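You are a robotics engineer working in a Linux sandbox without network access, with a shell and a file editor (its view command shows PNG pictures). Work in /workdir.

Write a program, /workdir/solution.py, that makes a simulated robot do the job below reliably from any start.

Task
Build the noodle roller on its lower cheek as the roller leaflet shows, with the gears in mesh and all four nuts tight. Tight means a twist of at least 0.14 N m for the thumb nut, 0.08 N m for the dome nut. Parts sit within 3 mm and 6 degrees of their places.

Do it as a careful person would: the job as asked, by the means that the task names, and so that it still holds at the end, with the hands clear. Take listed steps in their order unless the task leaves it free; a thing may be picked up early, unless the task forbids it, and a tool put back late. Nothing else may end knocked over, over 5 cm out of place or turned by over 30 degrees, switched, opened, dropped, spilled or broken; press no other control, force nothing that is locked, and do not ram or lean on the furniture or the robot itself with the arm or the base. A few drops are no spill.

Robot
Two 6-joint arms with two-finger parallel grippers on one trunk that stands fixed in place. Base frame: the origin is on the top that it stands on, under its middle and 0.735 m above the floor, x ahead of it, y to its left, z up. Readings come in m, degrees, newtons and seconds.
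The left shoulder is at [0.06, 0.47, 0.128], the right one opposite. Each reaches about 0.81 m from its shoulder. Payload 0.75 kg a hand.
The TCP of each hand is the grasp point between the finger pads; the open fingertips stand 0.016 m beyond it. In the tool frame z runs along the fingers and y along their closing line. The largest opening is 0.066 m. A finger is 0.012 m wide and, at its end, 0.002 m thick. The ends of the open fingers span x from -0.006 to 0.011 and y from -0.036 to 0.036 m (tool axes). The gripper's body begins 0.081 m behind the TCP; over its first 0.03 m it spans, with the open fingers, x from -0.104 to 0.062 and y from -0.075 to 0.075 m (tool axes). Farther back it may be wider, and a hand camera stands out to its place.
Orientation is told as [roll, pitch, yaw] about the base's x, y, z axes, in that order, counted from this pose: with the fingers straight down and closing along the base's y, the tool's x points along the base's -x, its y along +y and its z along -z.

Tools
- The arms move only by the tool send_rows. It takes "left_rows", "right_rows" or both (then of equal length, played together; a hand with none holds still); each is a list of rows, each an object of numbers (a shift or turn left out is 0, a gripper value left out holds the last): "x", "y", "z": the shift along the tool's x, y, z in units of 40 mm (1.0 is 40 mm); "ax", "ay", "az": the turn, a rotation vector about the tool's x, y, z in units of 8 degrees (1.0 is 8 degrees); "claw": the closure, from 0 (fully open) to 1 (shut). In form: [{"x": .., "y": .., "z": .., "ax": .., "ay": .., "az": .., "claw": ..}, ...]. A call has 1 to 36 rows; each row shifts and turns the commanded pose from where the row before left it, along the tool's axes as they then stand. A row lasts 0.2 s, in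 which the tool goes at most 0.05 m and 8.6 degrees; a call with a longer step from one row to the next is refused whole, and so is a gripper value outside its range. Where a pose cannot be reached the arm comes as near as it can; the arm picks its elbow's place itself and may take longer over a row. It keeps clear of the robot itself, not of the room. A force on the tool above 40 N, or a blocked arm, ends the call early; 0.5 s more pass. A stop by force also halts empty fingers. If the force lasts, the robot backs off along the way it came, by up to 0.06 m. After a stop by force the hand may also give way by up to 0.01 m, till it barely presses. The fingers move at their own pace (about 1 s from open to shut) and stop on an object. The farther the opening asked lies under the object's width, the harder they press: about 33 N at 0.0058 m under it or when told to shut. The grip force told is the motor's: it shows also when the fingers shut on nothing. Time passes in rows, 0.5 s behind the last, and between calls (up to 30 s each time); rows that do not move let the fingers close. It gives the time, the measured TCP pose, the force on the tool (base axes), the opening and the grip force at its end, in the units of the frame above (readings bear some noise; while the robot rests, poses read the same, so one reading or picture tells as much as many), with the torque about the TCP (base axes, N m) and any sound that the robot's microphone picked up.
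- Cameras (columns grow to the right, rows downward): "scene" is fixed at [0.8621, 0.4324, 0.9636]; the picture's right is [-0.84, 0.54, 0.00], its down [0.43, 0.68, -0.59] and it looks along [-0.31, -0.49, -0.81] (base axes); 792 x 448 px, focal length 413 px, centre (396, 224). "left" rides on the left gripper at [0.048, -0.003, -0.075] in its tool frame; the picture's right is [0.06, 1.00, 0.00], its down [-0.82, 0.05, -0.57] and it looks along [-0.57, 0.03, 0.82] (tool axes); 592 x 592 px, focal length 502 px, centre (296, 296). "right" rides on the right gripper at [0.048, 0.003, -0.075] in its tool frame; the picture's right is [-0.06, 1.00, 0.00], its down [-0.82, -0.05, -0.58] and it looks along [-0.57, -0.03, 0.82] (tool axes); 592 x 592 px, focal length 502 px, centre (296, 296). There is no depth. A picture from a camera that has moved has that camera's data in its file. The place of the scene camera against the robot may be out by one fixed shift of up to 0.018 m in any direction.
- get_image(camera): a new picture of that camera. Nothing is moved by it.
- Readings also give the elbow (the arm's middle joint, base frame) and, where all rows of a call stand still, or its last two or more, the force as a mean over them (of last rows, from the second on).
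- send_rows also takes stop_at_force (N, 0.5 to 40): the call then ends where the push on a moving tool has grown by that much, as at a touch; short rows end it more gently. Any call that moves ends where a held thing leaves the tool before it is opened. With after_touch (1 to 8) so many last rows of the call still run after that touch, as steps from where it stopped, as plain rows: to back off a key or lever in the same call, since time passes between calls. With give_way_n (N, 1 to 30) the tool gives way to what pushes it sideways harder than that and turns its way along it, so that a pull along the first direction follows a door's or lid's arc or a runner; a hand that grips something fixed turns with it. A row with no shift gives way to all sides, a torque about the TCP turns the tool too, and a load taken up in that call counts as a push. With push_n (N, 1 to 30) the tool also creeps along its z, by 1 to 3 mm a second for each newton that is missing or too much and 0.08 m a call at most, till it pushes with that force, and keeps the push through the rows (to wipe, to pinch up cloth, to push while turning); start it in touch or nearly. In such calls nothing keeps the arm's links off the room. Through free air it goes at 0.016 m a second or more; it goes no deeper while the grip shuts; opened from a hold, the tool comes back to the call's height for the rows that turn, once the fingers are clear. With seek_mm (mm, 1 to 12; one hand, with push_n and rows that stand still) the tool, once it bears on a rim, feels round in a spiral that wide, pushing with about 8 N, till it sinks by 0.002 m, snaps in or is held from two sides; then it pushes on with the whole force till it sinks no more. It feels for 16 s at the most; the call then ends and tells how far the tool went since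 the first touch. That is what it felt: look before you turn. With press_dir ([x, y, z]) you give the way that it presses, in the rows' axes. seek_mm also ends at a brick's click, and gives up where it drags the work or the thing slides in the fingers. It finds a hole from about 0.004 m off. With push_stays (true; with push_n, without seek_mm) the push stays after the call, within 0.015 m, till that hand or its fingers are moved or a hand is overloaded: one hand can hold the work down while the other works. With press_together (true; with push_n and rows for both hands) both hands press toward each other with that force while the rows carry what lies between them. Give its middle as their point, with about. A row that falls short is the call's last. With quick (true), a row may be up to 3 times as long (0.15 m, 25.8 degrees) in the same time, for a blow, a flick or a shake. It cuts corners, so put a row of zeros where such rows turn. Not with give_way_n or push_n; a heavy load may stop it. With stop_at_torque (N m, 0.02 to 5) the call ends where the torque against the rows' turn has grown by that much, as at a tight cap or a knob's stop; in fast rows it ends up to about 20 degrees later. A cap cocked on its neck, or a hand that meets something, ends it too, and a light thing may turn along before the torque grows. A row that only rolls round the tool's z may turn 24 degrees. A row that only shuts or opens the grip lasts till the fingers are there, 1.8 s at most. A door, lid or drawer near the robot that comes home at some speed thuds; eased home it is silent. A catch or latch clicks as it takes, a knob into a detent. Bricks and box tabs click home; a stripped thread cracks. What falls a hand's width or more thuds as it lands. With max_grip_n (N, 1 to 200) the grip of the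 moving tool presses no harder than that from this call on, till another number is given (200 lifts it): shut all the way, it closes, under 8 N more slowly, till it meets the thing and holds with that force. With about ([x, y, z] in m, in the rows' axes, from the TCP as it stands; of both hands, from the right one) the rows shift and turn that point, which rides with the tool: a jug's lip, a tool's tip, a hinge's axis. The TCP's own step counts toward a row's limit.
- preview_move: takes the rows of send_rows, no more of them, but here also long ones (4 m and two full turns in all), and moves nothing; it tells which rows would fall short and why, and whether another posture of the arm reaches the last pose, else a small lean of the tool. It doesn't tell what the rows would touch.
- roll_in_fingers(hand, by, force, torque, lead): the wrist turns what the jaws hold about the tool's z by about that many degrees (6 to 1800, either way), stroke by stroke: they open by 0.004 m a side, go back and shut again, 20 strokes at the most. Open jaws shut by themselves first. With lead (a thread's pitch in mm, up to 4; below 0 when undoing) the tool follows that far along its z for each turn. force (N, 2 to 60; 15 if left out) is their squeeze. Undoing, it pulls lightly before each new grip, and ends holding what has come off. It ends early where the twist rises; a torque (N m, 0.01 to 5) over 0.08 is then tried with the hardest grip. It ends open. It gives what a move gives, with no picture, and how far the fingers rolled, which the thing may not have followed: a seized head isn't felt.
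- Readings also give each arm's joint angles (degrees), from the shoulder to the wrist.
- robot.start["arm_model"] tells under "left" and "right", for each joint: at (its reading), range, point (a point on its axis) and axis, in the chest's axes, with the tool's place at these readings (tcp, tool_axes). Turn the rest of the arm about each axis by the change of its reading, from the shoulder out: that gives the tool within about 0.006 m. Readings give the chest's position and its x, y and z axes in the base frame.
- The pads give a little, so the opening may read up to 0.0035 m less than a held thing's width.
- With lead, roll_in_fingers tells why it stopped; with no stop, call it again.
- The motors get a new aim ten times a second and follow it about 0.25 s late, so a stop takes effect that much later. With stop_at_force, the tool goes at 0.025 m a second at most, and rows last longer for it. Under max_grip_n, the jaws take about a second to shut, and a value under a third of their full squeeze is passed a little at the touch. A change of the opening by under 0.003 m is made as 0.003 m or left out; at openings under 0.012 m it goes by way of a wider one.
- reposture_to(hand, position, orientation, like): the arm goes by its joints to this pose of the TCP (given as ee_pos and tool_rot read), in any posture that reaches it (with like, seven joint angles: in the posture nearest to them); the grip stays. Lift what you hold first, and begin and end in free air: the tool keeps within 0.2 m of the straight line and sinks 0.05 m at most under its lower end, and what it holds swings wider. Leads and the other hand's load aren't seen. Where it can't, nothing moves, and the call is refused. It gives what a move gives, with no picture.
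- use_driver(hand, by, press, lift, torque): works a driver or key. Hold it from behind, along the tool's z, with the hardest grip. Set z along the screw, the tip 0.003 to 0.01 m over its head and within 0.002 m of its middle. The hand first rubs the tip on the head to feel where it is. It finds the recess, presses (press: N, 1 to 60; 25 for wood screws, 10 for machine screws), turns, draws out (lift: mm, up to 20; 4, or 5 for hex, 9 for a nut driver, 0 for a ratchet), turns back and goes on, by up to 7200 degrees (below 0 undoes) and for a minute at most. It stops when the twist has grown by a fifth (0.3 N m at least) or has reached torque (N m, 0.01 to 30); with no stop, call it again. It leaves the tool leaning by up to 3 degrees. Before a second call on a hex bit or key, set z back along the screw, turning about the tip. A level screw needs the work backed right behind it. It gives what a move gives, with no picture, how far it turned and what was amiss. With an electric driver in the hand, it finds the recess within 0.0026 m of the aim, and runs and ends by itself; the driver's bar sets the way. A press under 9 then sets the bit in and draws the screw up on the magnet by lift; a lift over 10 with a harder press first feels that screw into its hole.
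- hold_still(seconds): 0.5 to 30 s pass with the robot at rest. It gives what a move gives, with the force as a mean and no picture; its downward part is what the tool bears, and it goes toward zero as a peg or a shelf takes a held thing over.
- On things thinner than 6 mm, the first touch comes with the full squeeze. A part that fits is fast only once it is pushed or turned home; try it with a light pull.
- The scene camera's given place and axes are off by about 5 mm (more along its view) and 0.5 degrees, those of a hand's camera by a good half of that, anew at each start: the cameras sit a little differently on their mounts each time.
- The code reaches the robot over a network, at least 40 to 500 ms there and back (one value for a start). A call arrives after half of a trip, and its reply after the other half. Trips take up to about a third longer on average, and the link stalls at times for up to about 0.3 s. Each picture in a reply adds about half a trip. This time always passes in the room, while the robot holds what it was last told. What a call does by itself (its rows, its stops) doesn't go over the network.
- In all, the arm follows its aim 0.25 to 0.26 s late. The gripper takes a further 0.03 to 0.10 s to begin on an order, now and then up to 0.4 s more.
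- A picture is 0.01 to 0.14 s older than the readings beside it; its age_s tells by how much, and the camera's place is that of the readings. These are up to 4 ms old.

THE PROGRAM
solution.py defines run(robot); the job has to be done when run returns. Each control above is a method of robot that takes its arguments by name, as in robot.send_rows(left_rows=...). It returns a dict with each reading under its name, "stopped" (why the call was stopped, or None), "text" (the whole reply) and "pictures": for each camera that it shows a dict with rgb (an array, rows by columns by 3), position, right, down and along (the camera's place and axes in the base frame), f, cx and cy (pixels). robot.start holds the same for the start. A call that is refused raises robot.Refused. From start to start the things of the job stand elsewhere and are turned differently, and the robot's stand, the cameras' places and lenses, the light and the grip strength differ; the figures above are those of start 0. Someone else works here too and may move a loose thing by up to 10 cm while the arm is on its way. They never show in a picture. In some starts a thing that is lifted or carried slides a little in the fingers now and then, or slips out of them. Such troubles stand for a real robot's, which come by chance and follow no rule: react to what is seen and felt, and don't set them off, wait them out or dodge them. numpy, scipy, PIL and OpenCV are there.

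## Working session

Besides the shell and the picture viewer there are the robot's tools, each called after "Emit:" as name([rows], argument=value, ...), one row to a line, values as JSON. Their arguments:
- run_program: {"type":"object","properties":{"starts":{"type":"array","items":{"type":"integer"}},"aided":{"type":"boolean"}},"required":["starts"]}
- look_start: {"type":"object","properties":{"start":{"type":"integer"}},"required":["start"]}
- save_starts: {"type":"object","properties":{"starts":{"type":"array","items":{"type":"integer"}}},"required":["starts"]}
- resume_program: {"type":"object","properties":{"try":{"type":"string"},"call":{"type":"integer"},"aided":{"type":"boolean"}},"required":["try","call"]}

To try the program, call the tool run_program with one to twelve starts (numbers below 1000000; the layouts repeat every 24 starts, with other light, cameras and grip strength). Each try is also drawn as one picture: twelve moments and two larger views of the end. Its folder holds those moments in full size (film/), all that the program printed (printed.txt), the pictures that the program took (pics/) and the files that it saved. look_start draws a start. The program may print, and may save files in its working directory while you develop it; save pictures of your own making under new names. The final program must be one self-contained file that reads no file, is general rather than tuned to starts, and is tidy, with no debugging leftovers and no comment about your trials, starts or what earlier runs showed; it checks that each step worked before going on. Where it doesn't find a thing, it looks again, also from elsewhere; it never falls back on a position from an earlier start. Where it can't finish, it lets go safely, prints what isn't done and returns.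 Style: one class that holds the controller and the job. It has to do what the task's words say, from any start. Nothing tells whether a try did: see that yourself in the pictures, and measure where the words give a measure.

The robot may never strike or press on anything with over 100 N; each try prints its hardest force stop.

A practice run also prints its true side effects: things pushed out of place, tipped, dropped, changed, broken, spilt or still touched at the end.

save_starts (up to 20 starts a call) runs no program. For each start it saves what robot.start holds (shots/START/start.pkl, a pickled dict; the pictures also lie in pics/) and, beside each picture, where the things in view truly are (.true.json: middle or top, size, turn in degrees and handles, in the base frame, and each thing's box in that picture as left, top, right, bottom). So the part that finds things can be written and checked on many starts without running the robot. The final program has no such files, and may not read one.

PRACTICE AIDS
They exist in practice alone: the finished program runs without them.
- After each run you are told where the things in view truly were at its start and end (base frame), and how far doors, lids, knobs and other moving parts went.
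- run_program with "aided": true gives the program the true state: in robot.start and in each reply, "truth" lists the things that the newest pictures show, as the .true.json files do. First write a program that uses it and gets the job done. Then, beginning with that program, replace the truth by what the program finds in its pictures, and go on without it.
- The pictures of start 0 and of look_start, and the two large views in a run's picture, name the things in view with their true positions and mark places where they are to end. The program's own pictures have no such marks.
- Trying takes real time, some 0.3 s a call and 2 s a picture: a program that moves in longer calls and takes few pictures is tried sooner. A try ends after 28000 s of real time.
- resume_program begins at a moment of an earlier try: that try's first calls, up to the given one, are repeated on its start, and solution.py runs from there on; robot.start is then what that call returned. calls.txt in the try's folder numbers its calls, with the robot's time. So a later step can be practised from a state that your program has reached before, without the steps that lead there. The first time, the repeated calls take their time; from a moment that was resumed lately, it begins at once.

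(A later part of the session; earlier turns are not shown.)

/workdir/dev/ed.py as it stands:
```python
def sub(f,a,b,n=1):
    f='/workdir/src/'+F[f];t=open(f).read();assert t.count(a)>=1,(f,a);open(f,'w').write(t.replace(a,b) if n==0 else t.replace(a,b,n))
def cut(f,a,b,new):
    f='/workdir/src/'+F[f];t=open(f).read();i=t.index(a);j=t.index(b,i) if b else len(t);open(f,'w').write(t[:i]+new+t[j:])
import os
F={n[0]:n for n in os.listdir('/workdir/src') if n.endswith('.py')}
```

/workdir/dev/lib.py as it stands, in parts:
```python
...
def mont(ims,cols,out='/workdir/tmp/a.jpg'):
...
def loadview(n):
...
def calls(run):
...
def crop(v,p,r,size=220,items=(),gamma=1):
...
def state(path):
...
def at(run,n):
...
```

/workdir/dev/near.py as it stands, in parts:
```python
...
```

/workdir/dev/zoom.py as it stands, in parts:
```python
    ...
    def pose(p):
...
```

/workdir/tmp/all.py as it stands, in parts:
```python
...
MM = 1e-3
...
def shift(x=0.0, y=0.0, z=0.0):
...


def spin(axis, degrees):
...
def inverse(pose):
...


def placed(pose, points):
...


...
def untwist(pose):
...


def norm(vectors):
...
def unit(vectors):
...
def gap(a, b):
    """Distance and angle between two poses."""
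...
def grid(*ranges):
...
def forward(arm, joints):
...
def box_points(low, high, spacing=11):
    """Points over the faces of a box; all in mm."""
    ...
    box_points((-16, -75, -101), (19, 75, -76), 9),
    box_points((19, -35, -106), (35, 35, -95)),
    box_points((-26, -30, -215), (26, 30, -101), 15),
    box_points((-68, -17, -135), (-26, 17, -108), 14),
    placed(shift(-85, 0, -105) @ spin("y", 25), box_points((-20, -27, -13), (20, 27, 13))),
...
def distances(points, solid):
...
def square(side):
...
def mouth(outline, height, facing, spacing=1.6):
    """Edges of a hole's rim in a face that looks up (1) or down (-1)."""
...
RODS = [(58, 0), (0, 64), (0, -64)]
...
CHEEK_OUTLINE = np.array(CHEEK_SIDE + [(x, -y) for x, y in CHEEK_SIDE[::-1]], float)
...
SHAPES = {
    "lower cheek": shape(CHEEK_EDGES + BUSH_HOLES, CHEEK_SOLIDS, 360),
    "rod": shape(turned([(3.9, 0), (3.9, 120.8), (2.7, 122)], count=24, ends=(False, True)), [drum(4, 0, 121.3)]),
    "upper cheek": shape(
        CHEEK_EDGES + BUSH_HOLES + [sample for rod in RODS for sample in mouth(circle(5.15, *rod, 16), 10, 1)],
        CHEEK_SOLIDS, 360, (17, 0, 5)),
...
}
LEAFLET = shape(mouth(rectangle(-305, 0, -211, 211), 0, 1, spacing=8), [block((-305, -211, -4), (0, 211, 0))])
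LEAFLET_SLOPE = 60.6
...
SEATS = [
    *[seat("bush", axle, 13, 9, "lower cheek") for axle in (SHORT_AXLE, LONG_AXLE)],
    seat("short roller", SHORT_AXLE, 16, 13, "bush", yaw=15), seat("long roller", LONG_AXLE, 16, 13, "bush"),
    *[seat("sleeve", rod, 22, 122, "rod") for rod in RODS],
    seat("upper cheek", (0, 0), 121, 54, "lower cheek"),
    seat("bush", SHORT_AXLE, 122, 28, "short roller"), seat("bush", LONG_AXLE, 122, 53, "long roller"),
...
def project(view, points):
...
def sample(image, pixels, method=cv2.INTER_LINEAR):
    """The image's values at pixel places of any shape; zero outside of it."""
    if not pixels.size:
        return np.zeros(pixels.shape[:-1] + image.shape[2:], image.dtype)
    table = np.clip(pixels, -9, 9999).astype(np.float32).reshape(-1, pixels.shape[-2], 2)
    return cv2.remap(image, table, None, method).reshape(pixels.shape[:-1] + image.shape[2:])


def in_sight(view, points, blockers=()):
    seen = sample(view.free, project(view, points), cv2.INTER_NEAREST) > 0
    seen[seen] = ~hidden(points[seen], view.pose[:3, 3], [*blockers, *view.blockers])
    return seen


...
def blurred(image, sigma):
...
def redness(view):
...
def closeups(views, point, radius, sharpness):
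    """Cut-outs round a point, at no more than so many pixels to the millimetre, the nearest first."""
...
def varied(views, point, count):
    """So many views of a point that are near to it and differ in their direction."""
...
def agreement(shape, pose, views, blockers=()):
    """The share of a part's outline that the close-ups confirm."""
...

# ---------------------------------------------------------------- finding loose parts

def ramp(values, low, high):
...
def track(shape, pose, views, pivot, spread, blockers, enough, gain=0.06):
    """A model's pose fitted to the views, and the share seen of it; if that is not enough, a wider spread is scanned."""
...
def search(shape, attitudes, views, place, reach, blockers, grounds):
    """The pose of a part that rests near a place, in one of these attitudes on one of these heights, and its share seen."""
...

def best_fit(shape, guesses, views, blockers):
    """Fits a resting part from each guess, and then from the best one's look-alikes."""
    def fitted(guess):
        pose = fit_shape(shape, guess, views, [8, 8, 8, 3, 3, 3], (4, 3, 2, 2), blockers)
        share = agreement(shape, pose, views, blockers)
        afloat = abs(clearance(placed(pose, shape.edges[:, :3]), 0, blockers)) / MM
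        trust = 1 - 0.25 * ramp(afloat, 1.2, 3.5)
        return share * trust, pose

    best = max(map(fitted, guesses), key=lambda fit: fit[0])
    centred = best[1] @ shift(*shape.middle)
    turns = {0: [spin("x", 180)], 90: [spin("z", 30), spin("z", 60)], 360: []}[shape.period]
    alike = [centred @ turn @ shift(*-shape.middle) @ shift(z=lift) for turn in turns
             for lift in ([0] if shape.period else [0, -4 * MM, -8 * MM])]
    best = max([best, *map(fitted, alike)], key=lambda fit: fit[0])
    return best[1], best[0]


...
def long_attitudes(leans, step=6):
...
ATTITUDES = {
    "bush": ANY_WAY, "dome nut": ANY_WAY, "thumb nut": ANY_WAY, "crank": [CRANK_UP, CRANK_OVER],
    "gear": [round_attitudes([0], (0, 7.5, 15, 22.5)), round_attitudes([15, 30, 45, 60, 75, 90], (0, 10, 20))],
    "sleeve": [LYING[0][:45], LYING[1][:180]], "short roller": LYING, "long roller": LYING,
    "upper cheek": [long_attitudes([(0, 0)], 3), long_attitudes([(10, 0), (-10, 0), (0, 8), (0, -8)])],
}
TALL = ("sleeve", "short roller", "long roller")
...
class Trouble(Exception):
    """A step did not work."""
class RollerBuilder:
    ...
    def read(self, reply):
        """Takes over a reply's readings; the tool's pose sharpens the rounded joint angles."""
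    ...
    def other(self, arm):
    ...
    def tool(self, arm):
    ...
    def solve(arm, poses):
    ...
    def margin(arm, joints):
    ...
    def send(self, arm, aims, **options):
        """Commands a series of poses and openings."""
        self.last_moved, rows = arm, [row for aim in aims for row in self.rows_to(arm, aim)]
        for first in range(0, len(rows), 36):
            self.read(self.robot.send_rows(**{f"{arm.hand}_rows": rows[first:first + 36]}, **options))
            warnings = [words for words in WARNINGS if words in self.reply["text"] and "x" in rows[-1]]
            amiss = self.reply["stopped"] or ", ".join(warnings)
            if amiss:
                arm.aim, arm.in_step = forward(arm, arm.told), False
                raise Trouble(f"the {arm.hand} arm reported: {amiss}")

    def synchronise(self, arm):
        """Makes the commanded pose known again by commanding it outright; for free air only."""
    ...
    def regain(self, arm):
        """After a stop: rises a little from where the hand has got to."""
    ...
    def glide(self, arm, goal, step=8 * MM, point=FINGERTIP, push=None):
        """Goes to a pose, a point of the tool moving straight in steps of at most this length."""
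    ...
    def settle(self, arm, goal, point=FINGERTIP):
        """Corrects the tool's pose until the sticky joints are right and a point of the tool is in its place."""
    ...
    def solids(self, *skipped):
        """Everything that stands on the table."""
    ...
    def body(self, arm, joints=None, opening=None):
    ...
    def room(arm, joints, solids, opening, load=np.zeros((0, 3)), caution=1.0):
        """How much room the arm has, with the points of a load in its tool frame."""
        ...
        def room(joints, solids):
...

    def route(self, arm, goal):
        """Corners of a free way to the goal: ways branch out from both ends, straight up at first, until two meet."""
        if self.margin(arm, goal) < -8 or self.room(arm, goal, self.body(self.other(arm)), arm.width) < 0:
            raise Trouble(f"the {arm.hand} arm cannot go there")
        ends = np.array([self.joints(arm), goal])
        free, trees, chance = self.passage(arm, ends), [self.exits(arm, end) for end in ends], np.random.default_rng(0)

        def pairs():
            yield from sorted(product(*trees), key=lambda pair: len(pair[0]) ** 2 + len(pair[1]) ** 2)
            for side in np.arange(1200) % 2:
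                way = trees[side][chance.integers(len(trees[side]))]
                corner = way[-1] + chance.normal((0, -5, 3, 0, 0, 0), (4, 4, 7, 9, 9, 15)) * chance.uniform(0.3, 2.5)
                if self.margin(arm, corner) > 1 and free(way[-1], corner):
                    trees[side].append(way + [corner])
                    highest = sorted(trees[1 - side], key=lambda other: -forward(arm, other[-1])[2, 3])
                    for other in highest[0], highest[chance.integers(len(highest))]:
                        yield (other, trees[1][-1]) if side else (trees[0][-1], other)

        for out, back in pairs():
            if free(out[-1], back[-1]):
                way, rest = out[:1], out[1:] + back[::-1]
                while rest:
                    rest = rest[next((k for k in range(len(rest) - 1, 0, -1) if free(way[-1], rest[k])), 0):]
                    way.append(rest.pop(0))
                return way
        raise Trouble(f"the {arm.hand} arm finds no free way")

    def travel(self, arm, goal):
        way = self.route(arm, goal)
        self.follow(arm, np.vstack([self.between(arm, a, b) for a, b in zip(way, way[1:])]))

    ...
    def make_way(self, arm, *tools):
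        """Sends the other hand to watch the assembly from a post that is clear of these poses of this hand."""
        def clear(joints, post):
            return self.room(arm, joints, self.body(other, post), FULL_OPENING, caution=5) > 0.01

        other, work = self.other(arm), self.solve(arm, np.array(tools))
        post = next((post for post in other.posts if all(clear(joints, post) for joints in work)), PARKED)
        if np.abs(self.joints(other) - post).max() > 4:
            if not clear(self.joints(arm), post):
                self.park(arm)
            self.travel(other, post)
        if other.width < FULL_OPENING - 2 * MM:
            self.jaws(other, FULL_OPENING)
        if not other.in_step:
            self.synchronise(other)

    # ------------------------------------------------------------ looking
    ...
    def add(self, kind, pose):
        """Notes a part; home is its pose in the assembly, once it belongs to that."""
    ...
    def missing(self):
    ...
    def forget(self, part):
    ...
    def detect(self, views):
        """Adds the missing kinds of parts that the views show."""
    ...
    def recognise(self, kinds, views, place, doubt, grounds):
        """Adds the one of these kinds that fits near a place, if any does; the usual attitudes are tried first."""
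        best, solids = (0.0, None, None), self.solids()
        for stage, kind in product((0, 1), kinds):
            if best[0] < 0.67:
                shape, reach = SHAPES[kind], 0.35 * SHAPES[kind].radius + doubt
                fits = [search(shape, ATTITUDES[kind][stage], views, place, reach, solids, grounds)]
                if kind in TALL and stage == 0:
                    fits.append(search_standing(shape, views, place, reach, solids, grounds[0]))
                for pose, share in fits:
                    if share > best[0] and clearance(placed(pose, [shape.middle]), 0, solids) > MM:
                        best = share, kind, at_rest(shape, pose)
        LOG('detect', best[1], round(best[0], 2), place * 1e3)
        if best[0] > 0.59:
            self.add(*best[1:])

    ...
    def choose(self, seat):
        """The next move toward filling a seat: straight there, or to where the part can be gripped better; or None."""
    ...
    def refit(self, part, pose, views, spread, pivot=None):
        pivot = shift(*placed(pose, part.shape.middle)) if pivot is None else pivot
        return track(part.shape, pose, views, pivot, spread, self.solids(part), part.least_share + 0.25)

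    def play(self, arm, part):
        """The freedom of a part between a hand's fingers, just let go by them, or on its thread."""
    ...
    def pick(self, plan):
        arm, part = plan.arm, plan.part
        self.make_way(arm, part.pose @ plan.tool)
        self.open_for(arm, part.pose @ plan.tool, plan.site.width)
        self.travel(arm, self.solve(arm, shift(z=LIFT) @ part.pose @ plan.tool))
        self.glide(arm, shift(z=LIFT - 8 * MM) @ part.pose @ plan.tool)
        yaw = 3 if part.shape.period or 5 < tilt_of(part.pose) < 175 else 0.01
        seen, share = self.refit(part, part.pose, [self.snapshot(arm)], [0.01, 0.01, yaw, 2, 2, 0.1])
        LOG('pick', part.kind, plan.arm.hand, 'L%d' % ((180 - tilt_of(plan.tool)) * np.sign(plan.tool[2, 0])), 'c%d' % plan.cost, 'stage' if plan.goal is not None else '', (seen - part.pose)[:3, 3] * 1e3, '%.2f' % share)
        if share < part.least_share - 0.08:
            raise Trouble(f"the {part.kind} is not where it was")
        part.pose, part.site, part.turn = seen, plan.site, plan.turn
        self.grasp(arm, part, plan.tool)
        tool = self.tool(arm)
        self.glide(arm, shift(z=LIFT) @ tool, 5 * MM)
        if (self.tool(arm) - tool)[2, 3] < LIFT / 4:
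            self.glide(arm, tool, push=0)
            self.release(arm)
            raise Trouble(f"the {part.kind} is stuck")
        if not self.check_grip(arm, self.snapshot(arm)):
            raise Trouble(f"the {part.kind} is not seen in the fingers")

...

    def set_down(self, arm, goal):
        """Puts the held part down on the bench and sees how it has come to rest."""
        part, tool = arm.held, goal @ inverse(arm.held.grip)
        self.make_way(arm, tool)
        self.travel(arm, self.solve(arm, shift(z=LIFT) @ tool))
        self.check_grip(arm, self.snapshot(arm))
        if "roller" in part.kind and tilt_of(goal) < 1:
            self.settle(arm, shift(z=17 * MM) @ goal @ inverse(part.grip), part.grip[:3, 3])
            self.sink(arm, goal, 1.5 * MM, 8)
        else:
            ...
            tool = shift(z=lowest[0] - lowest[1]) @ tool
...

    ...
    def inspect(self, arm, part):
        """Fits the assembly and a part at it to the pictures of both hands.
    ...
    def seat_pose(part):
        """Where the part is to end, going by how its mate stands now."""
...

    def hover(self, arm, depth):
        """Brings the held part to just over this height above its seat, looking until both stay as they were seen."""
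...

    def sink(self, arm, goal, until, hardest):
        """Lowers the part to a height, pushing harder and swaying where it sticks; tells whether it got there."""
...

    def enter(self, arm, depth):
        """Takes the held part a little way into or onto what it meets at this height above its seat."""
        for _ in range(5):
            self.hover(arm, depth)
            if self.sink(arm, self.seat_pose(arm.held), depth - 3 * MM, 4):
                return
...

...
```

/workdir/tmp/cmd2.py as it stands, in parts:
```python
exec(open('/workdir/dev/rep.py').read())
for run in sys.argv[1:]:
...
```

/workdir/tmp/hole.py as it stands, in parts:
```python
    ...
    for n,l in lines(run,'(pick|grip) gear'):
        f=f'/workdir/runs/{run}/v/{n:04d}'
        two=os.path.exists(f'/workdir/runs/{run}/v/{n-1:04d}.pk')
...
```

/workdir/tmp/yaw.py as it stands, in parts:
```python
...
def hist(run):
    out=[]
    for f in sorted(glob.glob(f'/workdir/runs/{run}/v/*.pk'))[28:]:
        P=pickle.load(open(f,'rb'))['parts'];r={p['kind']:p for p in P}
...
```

View /workdir/tmp/a.jpg

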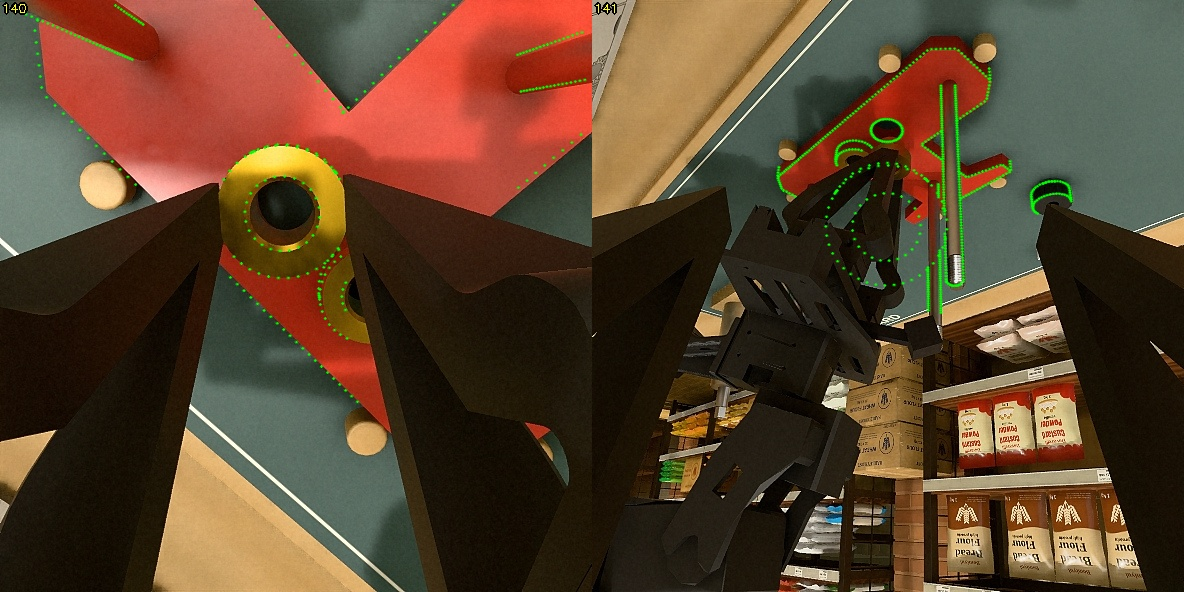

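```bash
cd /workdir && cat > tmp/rodtop.py <<'E'
exec(open('/workdir/dev/lib.py').read())
job=at('024_start52',139);a=job.arms['right']
for n in (138,139,142,143,144):
    job.read(job.L[n][2]);T=job.tool(a);o=job.L[n][2]
    print(n,[(placed(inverse(T),np.array([*r,144])*MM)*1e3).round() for r in RODS],'F',T[:3,:3].T@a.base[:3,:3]@o['right_ft_force'],'M',T[:3,:3].T@a.base[:3,:3]@o['right_torque'])
# nearest passes of rod tops to the hand's back in all runs
X=[]
for run in sorted(glob.glob('/workdir/runs/02[34]_*')):
    run=run.split('/')[-1];job=state(run);L=calls('/workdir/runs/'+run)
    for n,(name,k,o) in enumerate(L[:230]):
        if name=='send_rows' and n>90:
            h='left' if 'left_rows' in k else 'right';a=job.arms[h];a.told=np.delete(o[h+'_joint angles'],2);T=inverse(job.tool(a))
            for r in RODS:
                p=placed(T,np.array([*r,144])*MM)*1e3
                if p[2]<-62 and -60<p[0]<0 and abs(p[1])<85: X.append((run[9:],n,*p.round()))
seen=set()
for x in sorted(X,key=lambda x:x[4]):
    key=(x[0],x[1]//25)
    if key not in seen: seen.add(key);print(*x,end=' | ')
E
OMP_NUM_THREADS=1 timeout 500 python3 tmp/rodtop.py | cut -c1-1500
```

```text
138 [array([ 53.,  55., -62.]), array([ 64., -31., -59.]), array([-30.,  52., -87.])] F [-15.61   3.29  -3.47] M [0.06 0.06 0.13]
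139 [array([ 53.,  55., -67.]), array([ 64., -31., -65.]), array([-30.,  52., -93.])] F [-13.61   2.45  -6.62] M [-0.18 -0.07 -0.02]
142 [array([ 52.,  54., -62.]), array([ 63., -32., -59.]), array([-29.,  51., -92.])] F [-3.92  2.09 -9.63] M [-0.44 -0.83 -0.26]
143 [array([ 52.,  55., -63.]), array([ 64., -31., -60.]), array([-29.,  51., -93.])] F [ -0.64   0.77 -12.14] M [-0.73 -1.02 -0.37]
144 [array([ 53.,  55., -63.]), array([ 64., -31., -60.]), array([-29.,  51., -93.])] F [  0.86   0.11 -13.81] M [-0.88 -1.15 -0.46]
31 218 -41.0 -56.0 -112.0 | 33 136 -39.0 -49.0 -112.0 | 58 113 -37.0 -50.0 -112.0 | 61 113 -36.0 -50.0 -112.0 | 35 146 -38.0 -50.0 -111.0 | 38 113 -38.0 51.0 -111.0 | 44 229 -40.0 -58.0 -108.0 | 38 196 -51.0 -56.0 -106.0 | 58 128 -52.0 49.0 -102.0 | 31 130 -42.0 -59.0 -98.0 | 25 176 -57.0 -59.0 -97.0 | 43 137 -46.0 36.0 -96.0 | 47 135 -45.0 37.0 -96.0 | 61 136 -48.0 -48.0 -96.0 | 36 135 -59.0 -0.0 -95.0 | 41 146 -53.0 -68.0 -95.0 | 38 137 -49.0 53.0 -94.0 | 46 132 -50.0 -53.0 -94.0 | 44 109 -45.0 76.0 -93.0 | 45 138 -50.0 -55.0 -93.0 | 52 139 -30.0 52.0 -93.0 | 52 190 -51.0 -53.0 -93.0 | 48 137 -59.0 -1.0 -92.0 | 54 139 -49.0 -55.0 -92.0 | 47 114 -52.0 77.0 -91.0 | 54 115 -51.0 76.0 -91.0 | 27 98 -55.0 69.0 -89.0 | 29 109 -53.0 -76.0 -89.0 | 31 114 -51.0 -75.0 -89.0 | 33 113 -52.0 -77.0 -89.0 | 35 118 -52.0 -77.0 -89.0 | 36 98 -55.0 -73.0 -89.0 | 36 100 -54.0 -73.0 -89.0 | 39 117 -51.0 -77.0 -89.0 | 48 167 -59.0 0.0 -89.0 | 56 140 -53.0 -56.0 -89.0 | 27 100 -54.0 70.0 -88.0 | 52 116 -53.0 77.0 -88.0 | 35 152 -42.0 -50.0 -87.0 | 50 143 -54.0 -0.0 -87.0 | 43 112 -51.0 81.0 -86.0 | 44 130 -55.0 -1.0 -86.0 | 45 115 -58.0 78.0 -83.0 | 50 111 -58.0 -49.0 -79.0 | 25 143 -57.0 65.0 -78.0 | 25 107 -47.0 -72.0 -77.0 | 41 151 -32.0 -67.0 -75.0 | 58 150 -32.0 -55.0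 -75.0 | 25 173 -50.0 -60.0 -73.0 | 36 215 -33.0 -33.0 -72.0 | 40 138 -58.0 -51.0 -68.0 | 46 107 -60.0 78.0 -67.0 | 47 217 -31.0 -47.0 -67.0 | 56 109 -60.0 -50.0 -67.0 | 27 134 -60.0 80.0 -66.0 | 27 220 -31.0 -47.0 -66.0 | 42 1
```

```bash
cd /workdir && awk '{n=substr($1,2)+0} n>=800 && n<=912' runs/024_start47/log.txt | cut -c1-150 | head -64
```

```text
[804 1473s] pick dome nut left L-84 c7  [-0.06  0.16  0.  ] 0.62
[812 1481s] grip dome nut [-0.07  0.62 -0.    1.99  0.04  0.7 ] 0.70 0.0203
[817 1491s] grip dome nut [-0.07  0.29 -0.    0.8  -0.01  0.21] 0.64 0.0203
[817 1491s] see [-0.05  0.05 -0.   -0.27  0.01 -0.11] 0.64 A [ 0.04 -0.15 -0.02  1.08  0.3  -0.12] O [ 0.06 -0.01  0.13] M [ 0.03 -0.26]
[823 1499s]  low 8 0 0.0 [-0.54 -0.1  10.19]
[824 1502s]  low 2 2 1.3 [ 0.17 -0.44 10.14]
[825 1505s]  low 2 4 1.3 [-2.57  0.64 10.17]
[828 1506s] grip dome nut [-0.02 -0.12  0.   -0.27  0.1  -0.01] 0.67 0.0203
[828 1506s] see [-0.02 -0.14 -0.   -0.27 -0.02 -0.08] 0.68 A [ 0.02 -0.26 -0.03  0.98  0.52 -0.06] O [0.03 0.21 0.17] M [ 0.12 -0.15]
[835 1515s]  low 8 0 0.0 [-0.23  0.12 10.1 ]
[836 1518s]  low 2 2 1.3 [ 0.83 -0.74 10.09]
[837 1521s]  low 2 4 1.3 [-0.81  0.07  9.85]
[840 1522s] grip dome nut [-0.03  0.06 -0.    0.22  0.01  0.11] 0.63 0.0203
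[840 1522s] see [-0.01 -0.01 -0.   -0.34 -0.08 -0.11] 0.64 A [-0.04 -0.15 -0.07  1.26  0.96 -0.12] O [0.25 0.62 0.08] M [-0.3  -0.74]
[842 1526s]  low 8 0 0.0 [ 0.02 -0.41  9.97]
[843 1530s]  low 2 2 1.3 [ 1.42 -1.17 10.18]
[844 1533s]  low 2 4 1.3 [-0.25 -0.11  9.69]
[847 1534s] grip dome nut [ 0.01 -0.1  -0.    0.32  0.07  0.28] 0.67 0.0203
[847 1534s] see [ 0.02 -0.08 -0.    0.07 -0.01  0.02] 0.70 A [ 0.13 -0.3   0.08  1.15 -0.12  0.08] O [ 0.16 -0.41  0.17] M [ 0.12 -0.06]
[852 1541s]  low 8 0 0.0 [-0.17 -0.09  9.99]
[853 1544s]  low 2 2 1.3 [ 0.86 -0.52  9.83]
[854 1547s]  low 2 4 1.3 [-1.36 -0.13  9.78]
[857 1548s] grip dome nut [-0.11 -0.32  0.    0.04  0.    0.1 ] 0.69 0.0203
[857 1548s] see [-0.01  0.17  0.   -0.16 -0.02 -0.08] 0.68 A [ 0.02 -0.1  -0.15  1.27  0.72 -0.34] O [0.22 0.5  0.08] M [ 0.13 -0.19]
[862 1555s]  low 8 0 0.0 [-0.06 -0.22 10.3 ]
[863 1558s]  low 2 2 1.3 [ 0.9  -0.4  10.29]
[864 1562s]  low 2 4 1.3 [ 0.36 -1.29 10.1 ]
[864 1562s] TROUBLE the dome nut does not enter
[867 1571s] grip dome nut [0.02 0.04 0.   1.29 0.   0.41] 0.74 0.0203
[882 1595s] confirm dome nut [-1.68 -0.37  0.65  0.4  -1.19  2.93] 0.78
[887 1605s] pick dome nut left L-44 c5  [-0.24 -0.21  0.  ] 0.67
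[896 1614s] grip dome nut [-0.04 -0.44  0.    1.57  0.01 -0.41] 0.63 0.0205
[901 1625s] grip dome nut [-0.03 -1.2  -0.   -0.8   0.01  0.56] 0.59 0.0205
[901 1625s] see [ 0.   -0.51 -0.   -0.13 -0.09  0.17] 0.60 A [-0.21 -0.19 -0.23  1.01 -0.3   0.15] O [-0.15 -0.54  0.29] M [ 0.19 -0.25]
[907 1633s]  low 8 0 0.0 [0.43 0.15 5.93]
[912 1636s] see [ 0.05 -0.45  0.    0.16  0.01 -0.02] 0.69 A [-0.03 -0.21 -0.16  1.07 -0.42  0.2 ] O [ 0.08 -0.64  0.22] M [-0.15  0.05]
[912 1636s] seated dome nut [0.25 0.45 5.73] yaw 0.1
[912 1636s] CHECK screw
[912 1636s] screw left 25 c50
```

```bash
cd /workdir && S=400 python3 dev/zoom.py 024_start47 'dome nut' 30 3 816 817 846 847 900 901; python3 dev/near.py 024_start47 left 823 862 | cut -c1-200
```

```text
823 [  32.   33.   86.   98.   66. -120.] tip [  0.  12. 180.] z [-0.01 -1.   -0.09] torque [-0.02, 0.03, -0.06] []
    7.1 [  1.  14. 170.] hand 7.1 [ 9. 10. 14.]
    8.8 [  1.  14. 157.] hand 8.8 [10. 10. 10.]
    9.9 [-33.  14. 161.] hand 9.9 [ 11. -10.   7.]
862 [  32.   33.   86.   98.   66. -120.] tip [  1.  12. 180.] z [-0.01 -1.   -0.09] torque [0.05, 0.04, 0.03] []
    7.0 [  1.  14. 170.] hand 7.0 [  9. -10.  14.]
    8.7 [  1.  14. 157.] hand 8.7 [10. 10. 10.]
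    9.5 [-33.  14. 161.] hand 9.5 [ 10. -10.  10.]
```

View /workdir/tmp/a.jpg

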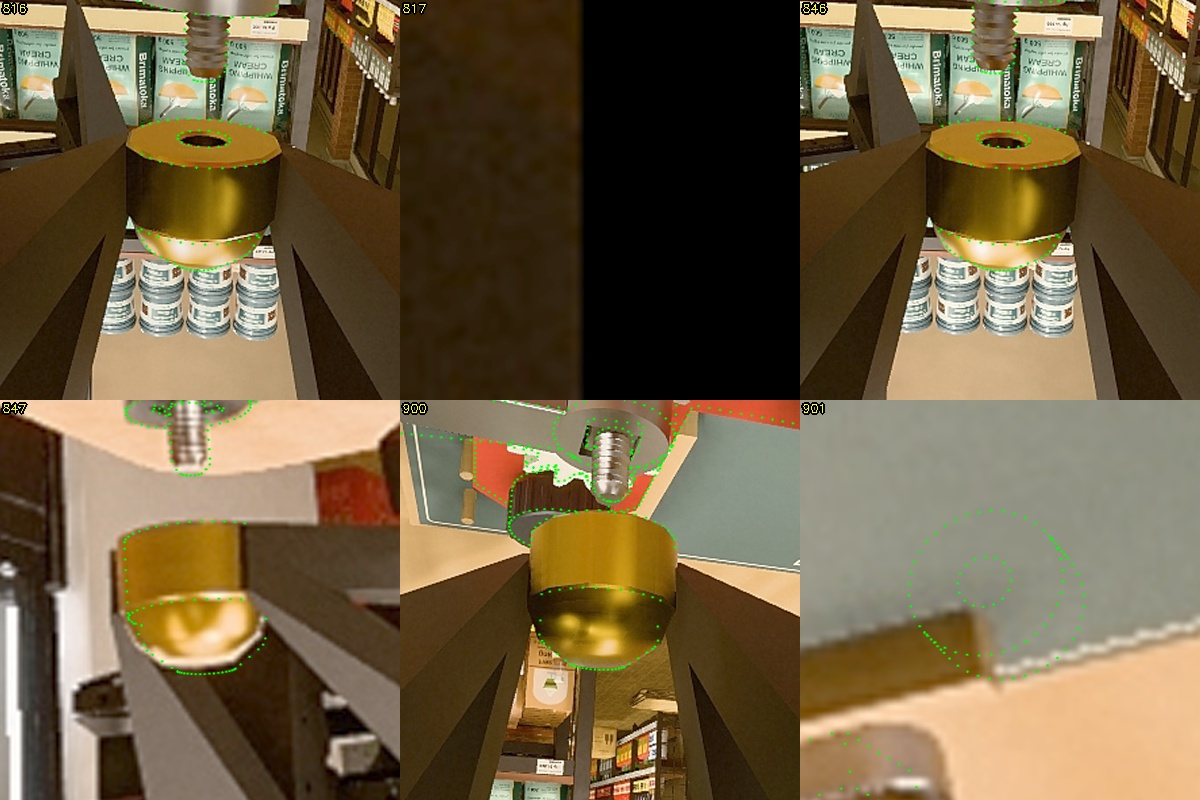

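```bash
cd /workdir && cat > tmp/e.py <<'E'
exec(open('/workdir/dev/ed.py').read())
sub('a','''    box_points((19, -35, -106), (35, 35, -95)),
''','''    box_points((19, -35, -106), (35, 35, -95)),
    box_points((-28, -60, -104), (-27, 60, -89), 9),
''')
cut('c','''    if not pixels.size:
''','''def in_sight(''','''    count = pixels.size // 2
    table = np.zeros((count // 256 + 1, 256, 2), np.float32)
    table.reshape(-1, 2)[:count] = np.clip(pixels, -9, 9999).reshape(-1, 2)
    values = cv2.remap(image, table, None, method).reshape(-1, *image.shape[2:])
    return values[:count].reshape(pixels.shape[:-1] + image.shape[2:])


''')
sub('b','''LEAFLET = shape(''','''GEAR_HOLE = shape(mouth(square(8.35), 10, 1, 0.8) + mouth(square(8.35), 0, -1, 0.8), SHAPES["gear"].solids)
LEAFLET = shape(''')
sub('c','''# ---------------------------------------------------------------- finding loose parts
''','''def true_phase(pose, views, blockers):
    """A gear's pose, turned by a tooth if its square hole clearly shows so."""
    close, poses = closeups(views, pose[:3, 3], 0.023, 4), pose @ spin("z", (0, -30, 30))
    return poses[np.argmax(np.add([agreement(GEAR_HOLE, pose, close, blockers) for pose in poses], (0.15, 0, 0)))]


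# ---------------------------------------------------------------- finding loose parts
''')
sub('c','''def best_fit(shape, guesses''','''def search_cheek(views, place, lower_cheek, blockers):
    """The same for the upper cheek, however it lies: it is first laid over as much red as it can cover."""
    def covered(poses):
        points, total = plate @ poses[:, :3, :3].swapaxes(1, 2) + poses[:, None, :3, 3], 0
        for view, paint in zip(views, paints):
            ray = view.pose[:3, 3] - poses[:, :3, 3]
            area = (np.abs((unit(ray) * poses[:, :3, 2]).sum(1)) + 0.2) / norm(ray) ** 2
            total += area * sample(paint, project(view, points)).mean(1)
        return total

    shape, views, paints = SHAPES["upper cheek"], varied([view for view in views if in_sight(view, place[None])[0]], place, 6), []
    if len(views) < 2:
        return None, 0.0
    plate = np.stack(grid(np.arange(-20, 86, 10.2), np.arange(-77, 78, 11), 5), 1) * MM
    plate = plate[np.min([distances(plate, solid) for solid in shape.solids], axis=0) < 0] - shape.middle
    for view in views:
        paint = (redness(view) - 0.5) * view.free
        for height in (0, 5, 10):
            corners = placed(lower_cheek @ shift(z=height * MM), np.pad(CHEEK_OUTLINE * MM, ((0, 0), (0, 1))))
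            cv2.fillPoly(paint, [project(view, corners).astype(np.int32)], 0)
        paints.append(blurred(paint, 3))
    leaders, chance = shift(*place)[None], np.random.default_rng(0)
    for turn, step, count in ((90, 35, 400), (25, 18, 150), (12, 10, 60), (6, 5, 20), (3, 2, 5), (1, 1, 1)):
        poses, turns = np.resize(leaders, (4000, 4, 4)), chance.normal(0, (min(turn, 30), min(turn, 30), turn), (4000, 3))
        poses[:, :3, :3] = Rotation.from_euler("xyz", turns, degrees=True).as_matrix() @ poses[:, :3, :3]
        poses[:, :3, 3] += chance.normal(0, step * MM, (4000, 3))
        poses = np.vstack([leaders, poses])
        leaders = poses[np.argsort(-covered(poses))[:count]]
    return track(shape, leaders[0] @ shift(*-shape.middle), views, leaders[0], [2] * 6, blockers, 0.7)


def best_fit(shape, guesses''')
sub('c','''    "upper cheek": [long_attitudes([(0, 0)], 3), long_attitudes([(10, 0), (-10, 0), (0, 8), (0, -8)])],
''','')
sub('e','''                fits = [search(shape, ATTITUDES[kind][stage], views, place, reach, solids, grounds)]
''','''                if kind in ATTITUDES:
                    fits = [search(shape, ATTITUDES[kind][stage], views, place, reach, solids, grounds)]
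                else:
                    fits = [search_cheek(views, place + (0, 0, 0.03 * stage), self.parts[0].pose, solids)]
''')
sub('g','''        return track(part.shape, pose, views, pivot, spread, self.solids(part), part.least_share + 0.25)
''','''        pose, share = track(part.shape, pose, views, pivot, spread, self.solids(part), part.least_share + 0.25)
        return true_phase(pose, views, self.solids(part)) if part.kind == "gear" else pose, share
''')
sub('g','''        if share < part.least_share - 0.08:
''','''        if share < part.least_share - 0.08 or gap(seen, part.pose)[1] > 20:
''')
sub('d','''                arm.aim, arm.in_step = forward(arm, arm.told), False
''','''                arm.aim, arm.in_step, self.other(arm).in_step = forward(arm, arm.told), False, False
''')
sub('d','''    def travel(self, arm, goal):
''','''    def travel(self, arm, goal):
        self.regain(arm)
''')
sub('d','''        if not other.in_step:
            self.synchronise(other)
''','')
sub('d','''    def route(self, arm, goal):
        """Corners of a free way to the goal: ways branch out from both ends, straight up at first, until two meet."""
        if self.margin(arm, goal) < -8 or self.room(arm, goal, self.body(self.other(arm)), arm.width) < 0:
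''','''    def fits_in(self, arm, joints):
        return self.margin(arm, joints) > -7 and self.room(arm, joints, self.solids(), arm.width, caution=0) > -4 * MM

    def route(self, arm, goal):
        """Corners of a free way to the goal: ways branch out from both ends, straight up at first, until two meet."""
        if not self.fits_in(arm, goal) or self.room(arm, goal, self.body(self.other(arm)), arm.width) < 0:
''')
sub('g','''        part, tool = arm.held, goal @ inverse(arm.held.grip)
        self.make_way(arm, tool)
''','''        part, tool = arm.held, goal @ inverse(arm.held.grip)
        self.require_room(arm, tool)
        self.make_way(arm, tool)
''')
sub('g','''    def set_down(self, arm, goal):
''','''    def require_room(self, arm, tool):
        if not self.fits_in(arm, self.solve(arm, tool)):
            raise Trouble(f"the {arm.held.kind} has shifted too far in the fingers")

    def set_down(self, arm, goal):
''')
cut('g','''    def hover(self, arm, depth):''','''    def sink(self''','''    def hover(self, arm, depth, aside):
        """Brings the held part to just over this height above its seat, looking until both stay as they were seen.

        The part is taken to lie so far aside in the direction in which the hand's camera sees it least well.
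        """
        part = arm.held
        for _ in range(4):
            tool = self.seat_pose(part) @ inverse(part.grip)
            self.glide(arm, shift(z=depth + 9 * MM) @ tool, point=part.grip[:3, 3])
            if self.inspect(arm, part) < part.least_share - 0.05:
                raise Trouble(f"the {part.kind} is not seen in the fingers")
            distance, angle = gap(tool, self.seat_pose(part) @ inverse(part.grip))
            if distance < 3 * MM and angle < 3:
                break
        part.grip = inverse(self.tool(arm)) @ shift(*self.play(arm, part)[0][:3, 0] * aside) @ part.pose
        tool = self.seat_pose(part) @ inverse(part.grip)
        self.require_room(arm, tool)
        self.settle(arm, shift(z=depth + 3 * MM) @ tool, part.grip[:3, 3])

''')
sub('g','''        for _ in range(5):
            self.hover(arm, depth)
''','''        for aside in (0, 0, 1.2, -1.2, 2.2, -2.2):
            self.hover(arm, depth, aside * MM)
''')
E
cp -r src src_ctx10 2>/dev/null; python3 tmp/e.py && cat > tmp/t46.py <<'E'
exec(open('/workdir/dev/rep.py').read())
run='024_start46';job=at(run,376)
V=[loadview(f'/workdir/runs/{run}/v/{n:04d}') for n in (370,373,376)]
for v in V: v.arm=job.arms[v.arm.hand]
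job.forget(job.parts[1]);t=time.time();job.detect(V);print(time.time()-t,job.missing());p=job.parts[-1];print(p.kind,untwist(p.pose)*np.repeat([57.3,1e3],3))
ims=[crop(v,placed(p.pose,p.shape.middle),.13,400,[(p.kind,p.pose)]) for v in V]
t=time.time();plan=job.choose(SEATS[7]);print(time.time()-t,plan and (plan.cost,plan.arm.hand,plan.goal))
W=[loadview(f) for f in sorted(glob.glob(f'/workdir/runs/{run}/v/*.pk')) if 377<int(f[-7:-3])<462]
for v in W: v.arm=job.arms[v.arm.hand]
job.forget(p);t=time.time();job.detect(W);print(len(W),time.time()-t,job.missing());p=job.parts[-1];print(p.kind,untwist(p.pose)*np.repeat([57.3,1e3],3))
run='024_start45';job=at(run,778)
V=[loadview(f'/workdir/runs/{run}/v/{n:04d}') for n in (772,775,778)]
for v in V: v.arm=job.arms[v.arm.hand]
g=min([p for p in job.parts if p.kind=='gear'],key=lambda p:p.pose[1,3]);print(g.pose[:3,3]*1e3)
job.forget(g);t=time.time();job.detect(V);print(time.time()-t,job.missing());p=job.parts[-1];print(p.kind,untwist(p.pose)*np.repeat([57.3,1e3],3))
ims+=[crop(v,placed(p.pose,p.shape.middle),.06,400,[(p.kind,p.pose)]) for v in V];mont(ims,3)
E
OMP_NUM_THREADS=1 timeout 550 python3 tmp/t46.py 2>&1 | head -30
```

```text
detect upper cheek 0.94 [122. 204.  21.]
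0.9118657112121582 Counter()
upper cheek [ -0.9   -0.17  18.49  41.98 192.07  26.27]
0.9047720432281494 (np.float64(10.394312084476006), 'left', None)
detect upper cheek 0.91 [118. 212.  21.]
28 3.303016424179077 Counter()
upper cheek [ -0.89  -0.4   18.46  42.22 192.16  26.2 ]
Traceback (most recent call last):
  File "/workdir/tmp/t46.py", line 12, in <module>
    V=[loadview(f'/workdir/runs/{run}/v/{n:04d}') for n in (772,775,778)]
       ~~~~~~~~^^^^^^^^^^^^^^^^^^^^^^^^^^^^^^^^^^
  File "<string>", line 17, in loadview
FileNotFoundError: [Errno 2] No such file or directory: '/workdir/runs/024_start45/v/0772.pk'
```

View /workdir/tmp/a.jpg

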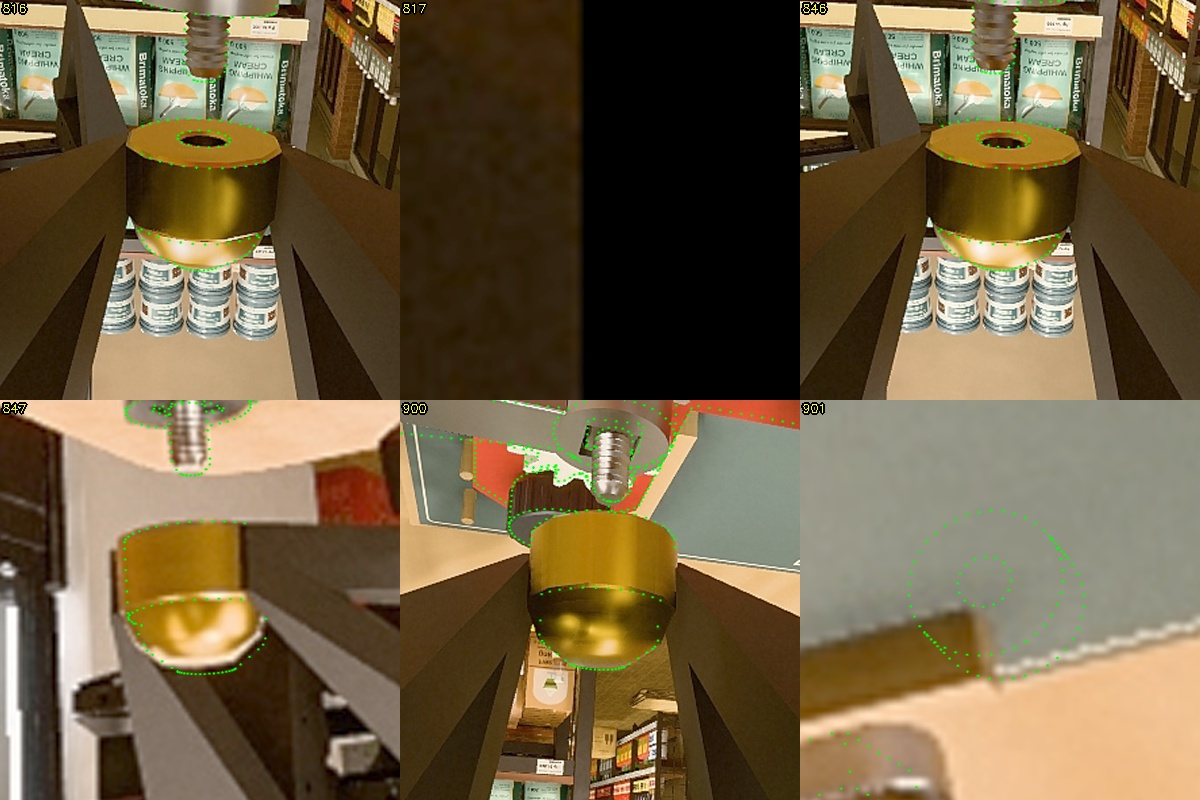

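```bash
cd /workdir && ls && wc -l src/*.py
```

```text
__pycache__
dev
exp
lay
pics
runs
shots
solution.py
src
src_023
src_024
src_ctx10
src_ctx3
src_ctx4
src_ctx5
src_ctx6
src_ctx7
src_ctx8
src_ctx9
start0
tmp
   282 src/a_geometry.py
   221 src/b_shapes.py
   603 src/c_vision.py
   425 src/d_control.py
    91 src/e_finding.py
   222 src/f_planning.py
   282 src/g_handling.py
   167 src/h_nuts.py
    87 src/i_job.py
  2380 total
run 022: first batch with new nut code (CAP minutes in exp/full.py)
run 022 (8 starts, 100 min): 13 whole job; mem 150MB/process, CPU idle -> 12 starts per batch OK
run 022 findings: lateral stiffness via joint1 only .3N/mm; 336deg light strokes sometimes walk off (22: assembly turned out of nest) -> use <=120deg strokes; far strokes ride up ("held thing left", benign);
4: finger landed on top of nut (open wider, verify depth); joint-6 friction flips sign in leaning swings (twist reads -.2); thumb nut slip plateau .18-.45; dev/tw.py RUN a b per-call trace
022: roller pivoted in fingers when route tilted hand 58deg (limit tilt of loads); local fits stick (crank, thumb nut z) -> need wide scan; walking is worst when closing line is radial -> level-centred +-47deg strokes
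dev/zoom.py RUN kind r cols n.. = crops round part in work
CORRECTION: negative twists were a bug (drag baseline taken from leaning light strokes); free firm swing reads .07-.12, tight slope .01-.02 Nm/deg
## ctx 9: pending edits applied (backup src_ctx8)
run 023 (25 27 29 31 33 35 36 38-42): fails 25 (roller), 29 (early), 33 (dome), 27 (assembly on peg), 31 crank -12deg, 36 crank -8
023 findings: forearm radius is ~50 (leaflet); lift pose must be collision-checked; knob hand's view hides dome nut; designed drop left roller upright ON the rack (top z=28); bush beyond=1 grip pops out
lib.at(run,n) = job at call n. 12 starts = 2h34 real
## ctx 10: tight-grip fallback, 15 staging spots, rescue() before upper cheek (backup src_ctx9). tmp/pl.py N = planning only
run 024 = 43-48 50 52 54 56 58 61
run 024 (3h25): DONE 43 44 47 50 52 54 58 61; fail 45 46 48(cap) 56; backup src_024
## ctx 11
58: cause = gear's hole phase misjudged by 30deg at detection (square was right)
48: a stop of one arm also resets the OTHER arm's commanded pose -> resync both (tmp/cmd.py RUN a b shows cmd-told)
```

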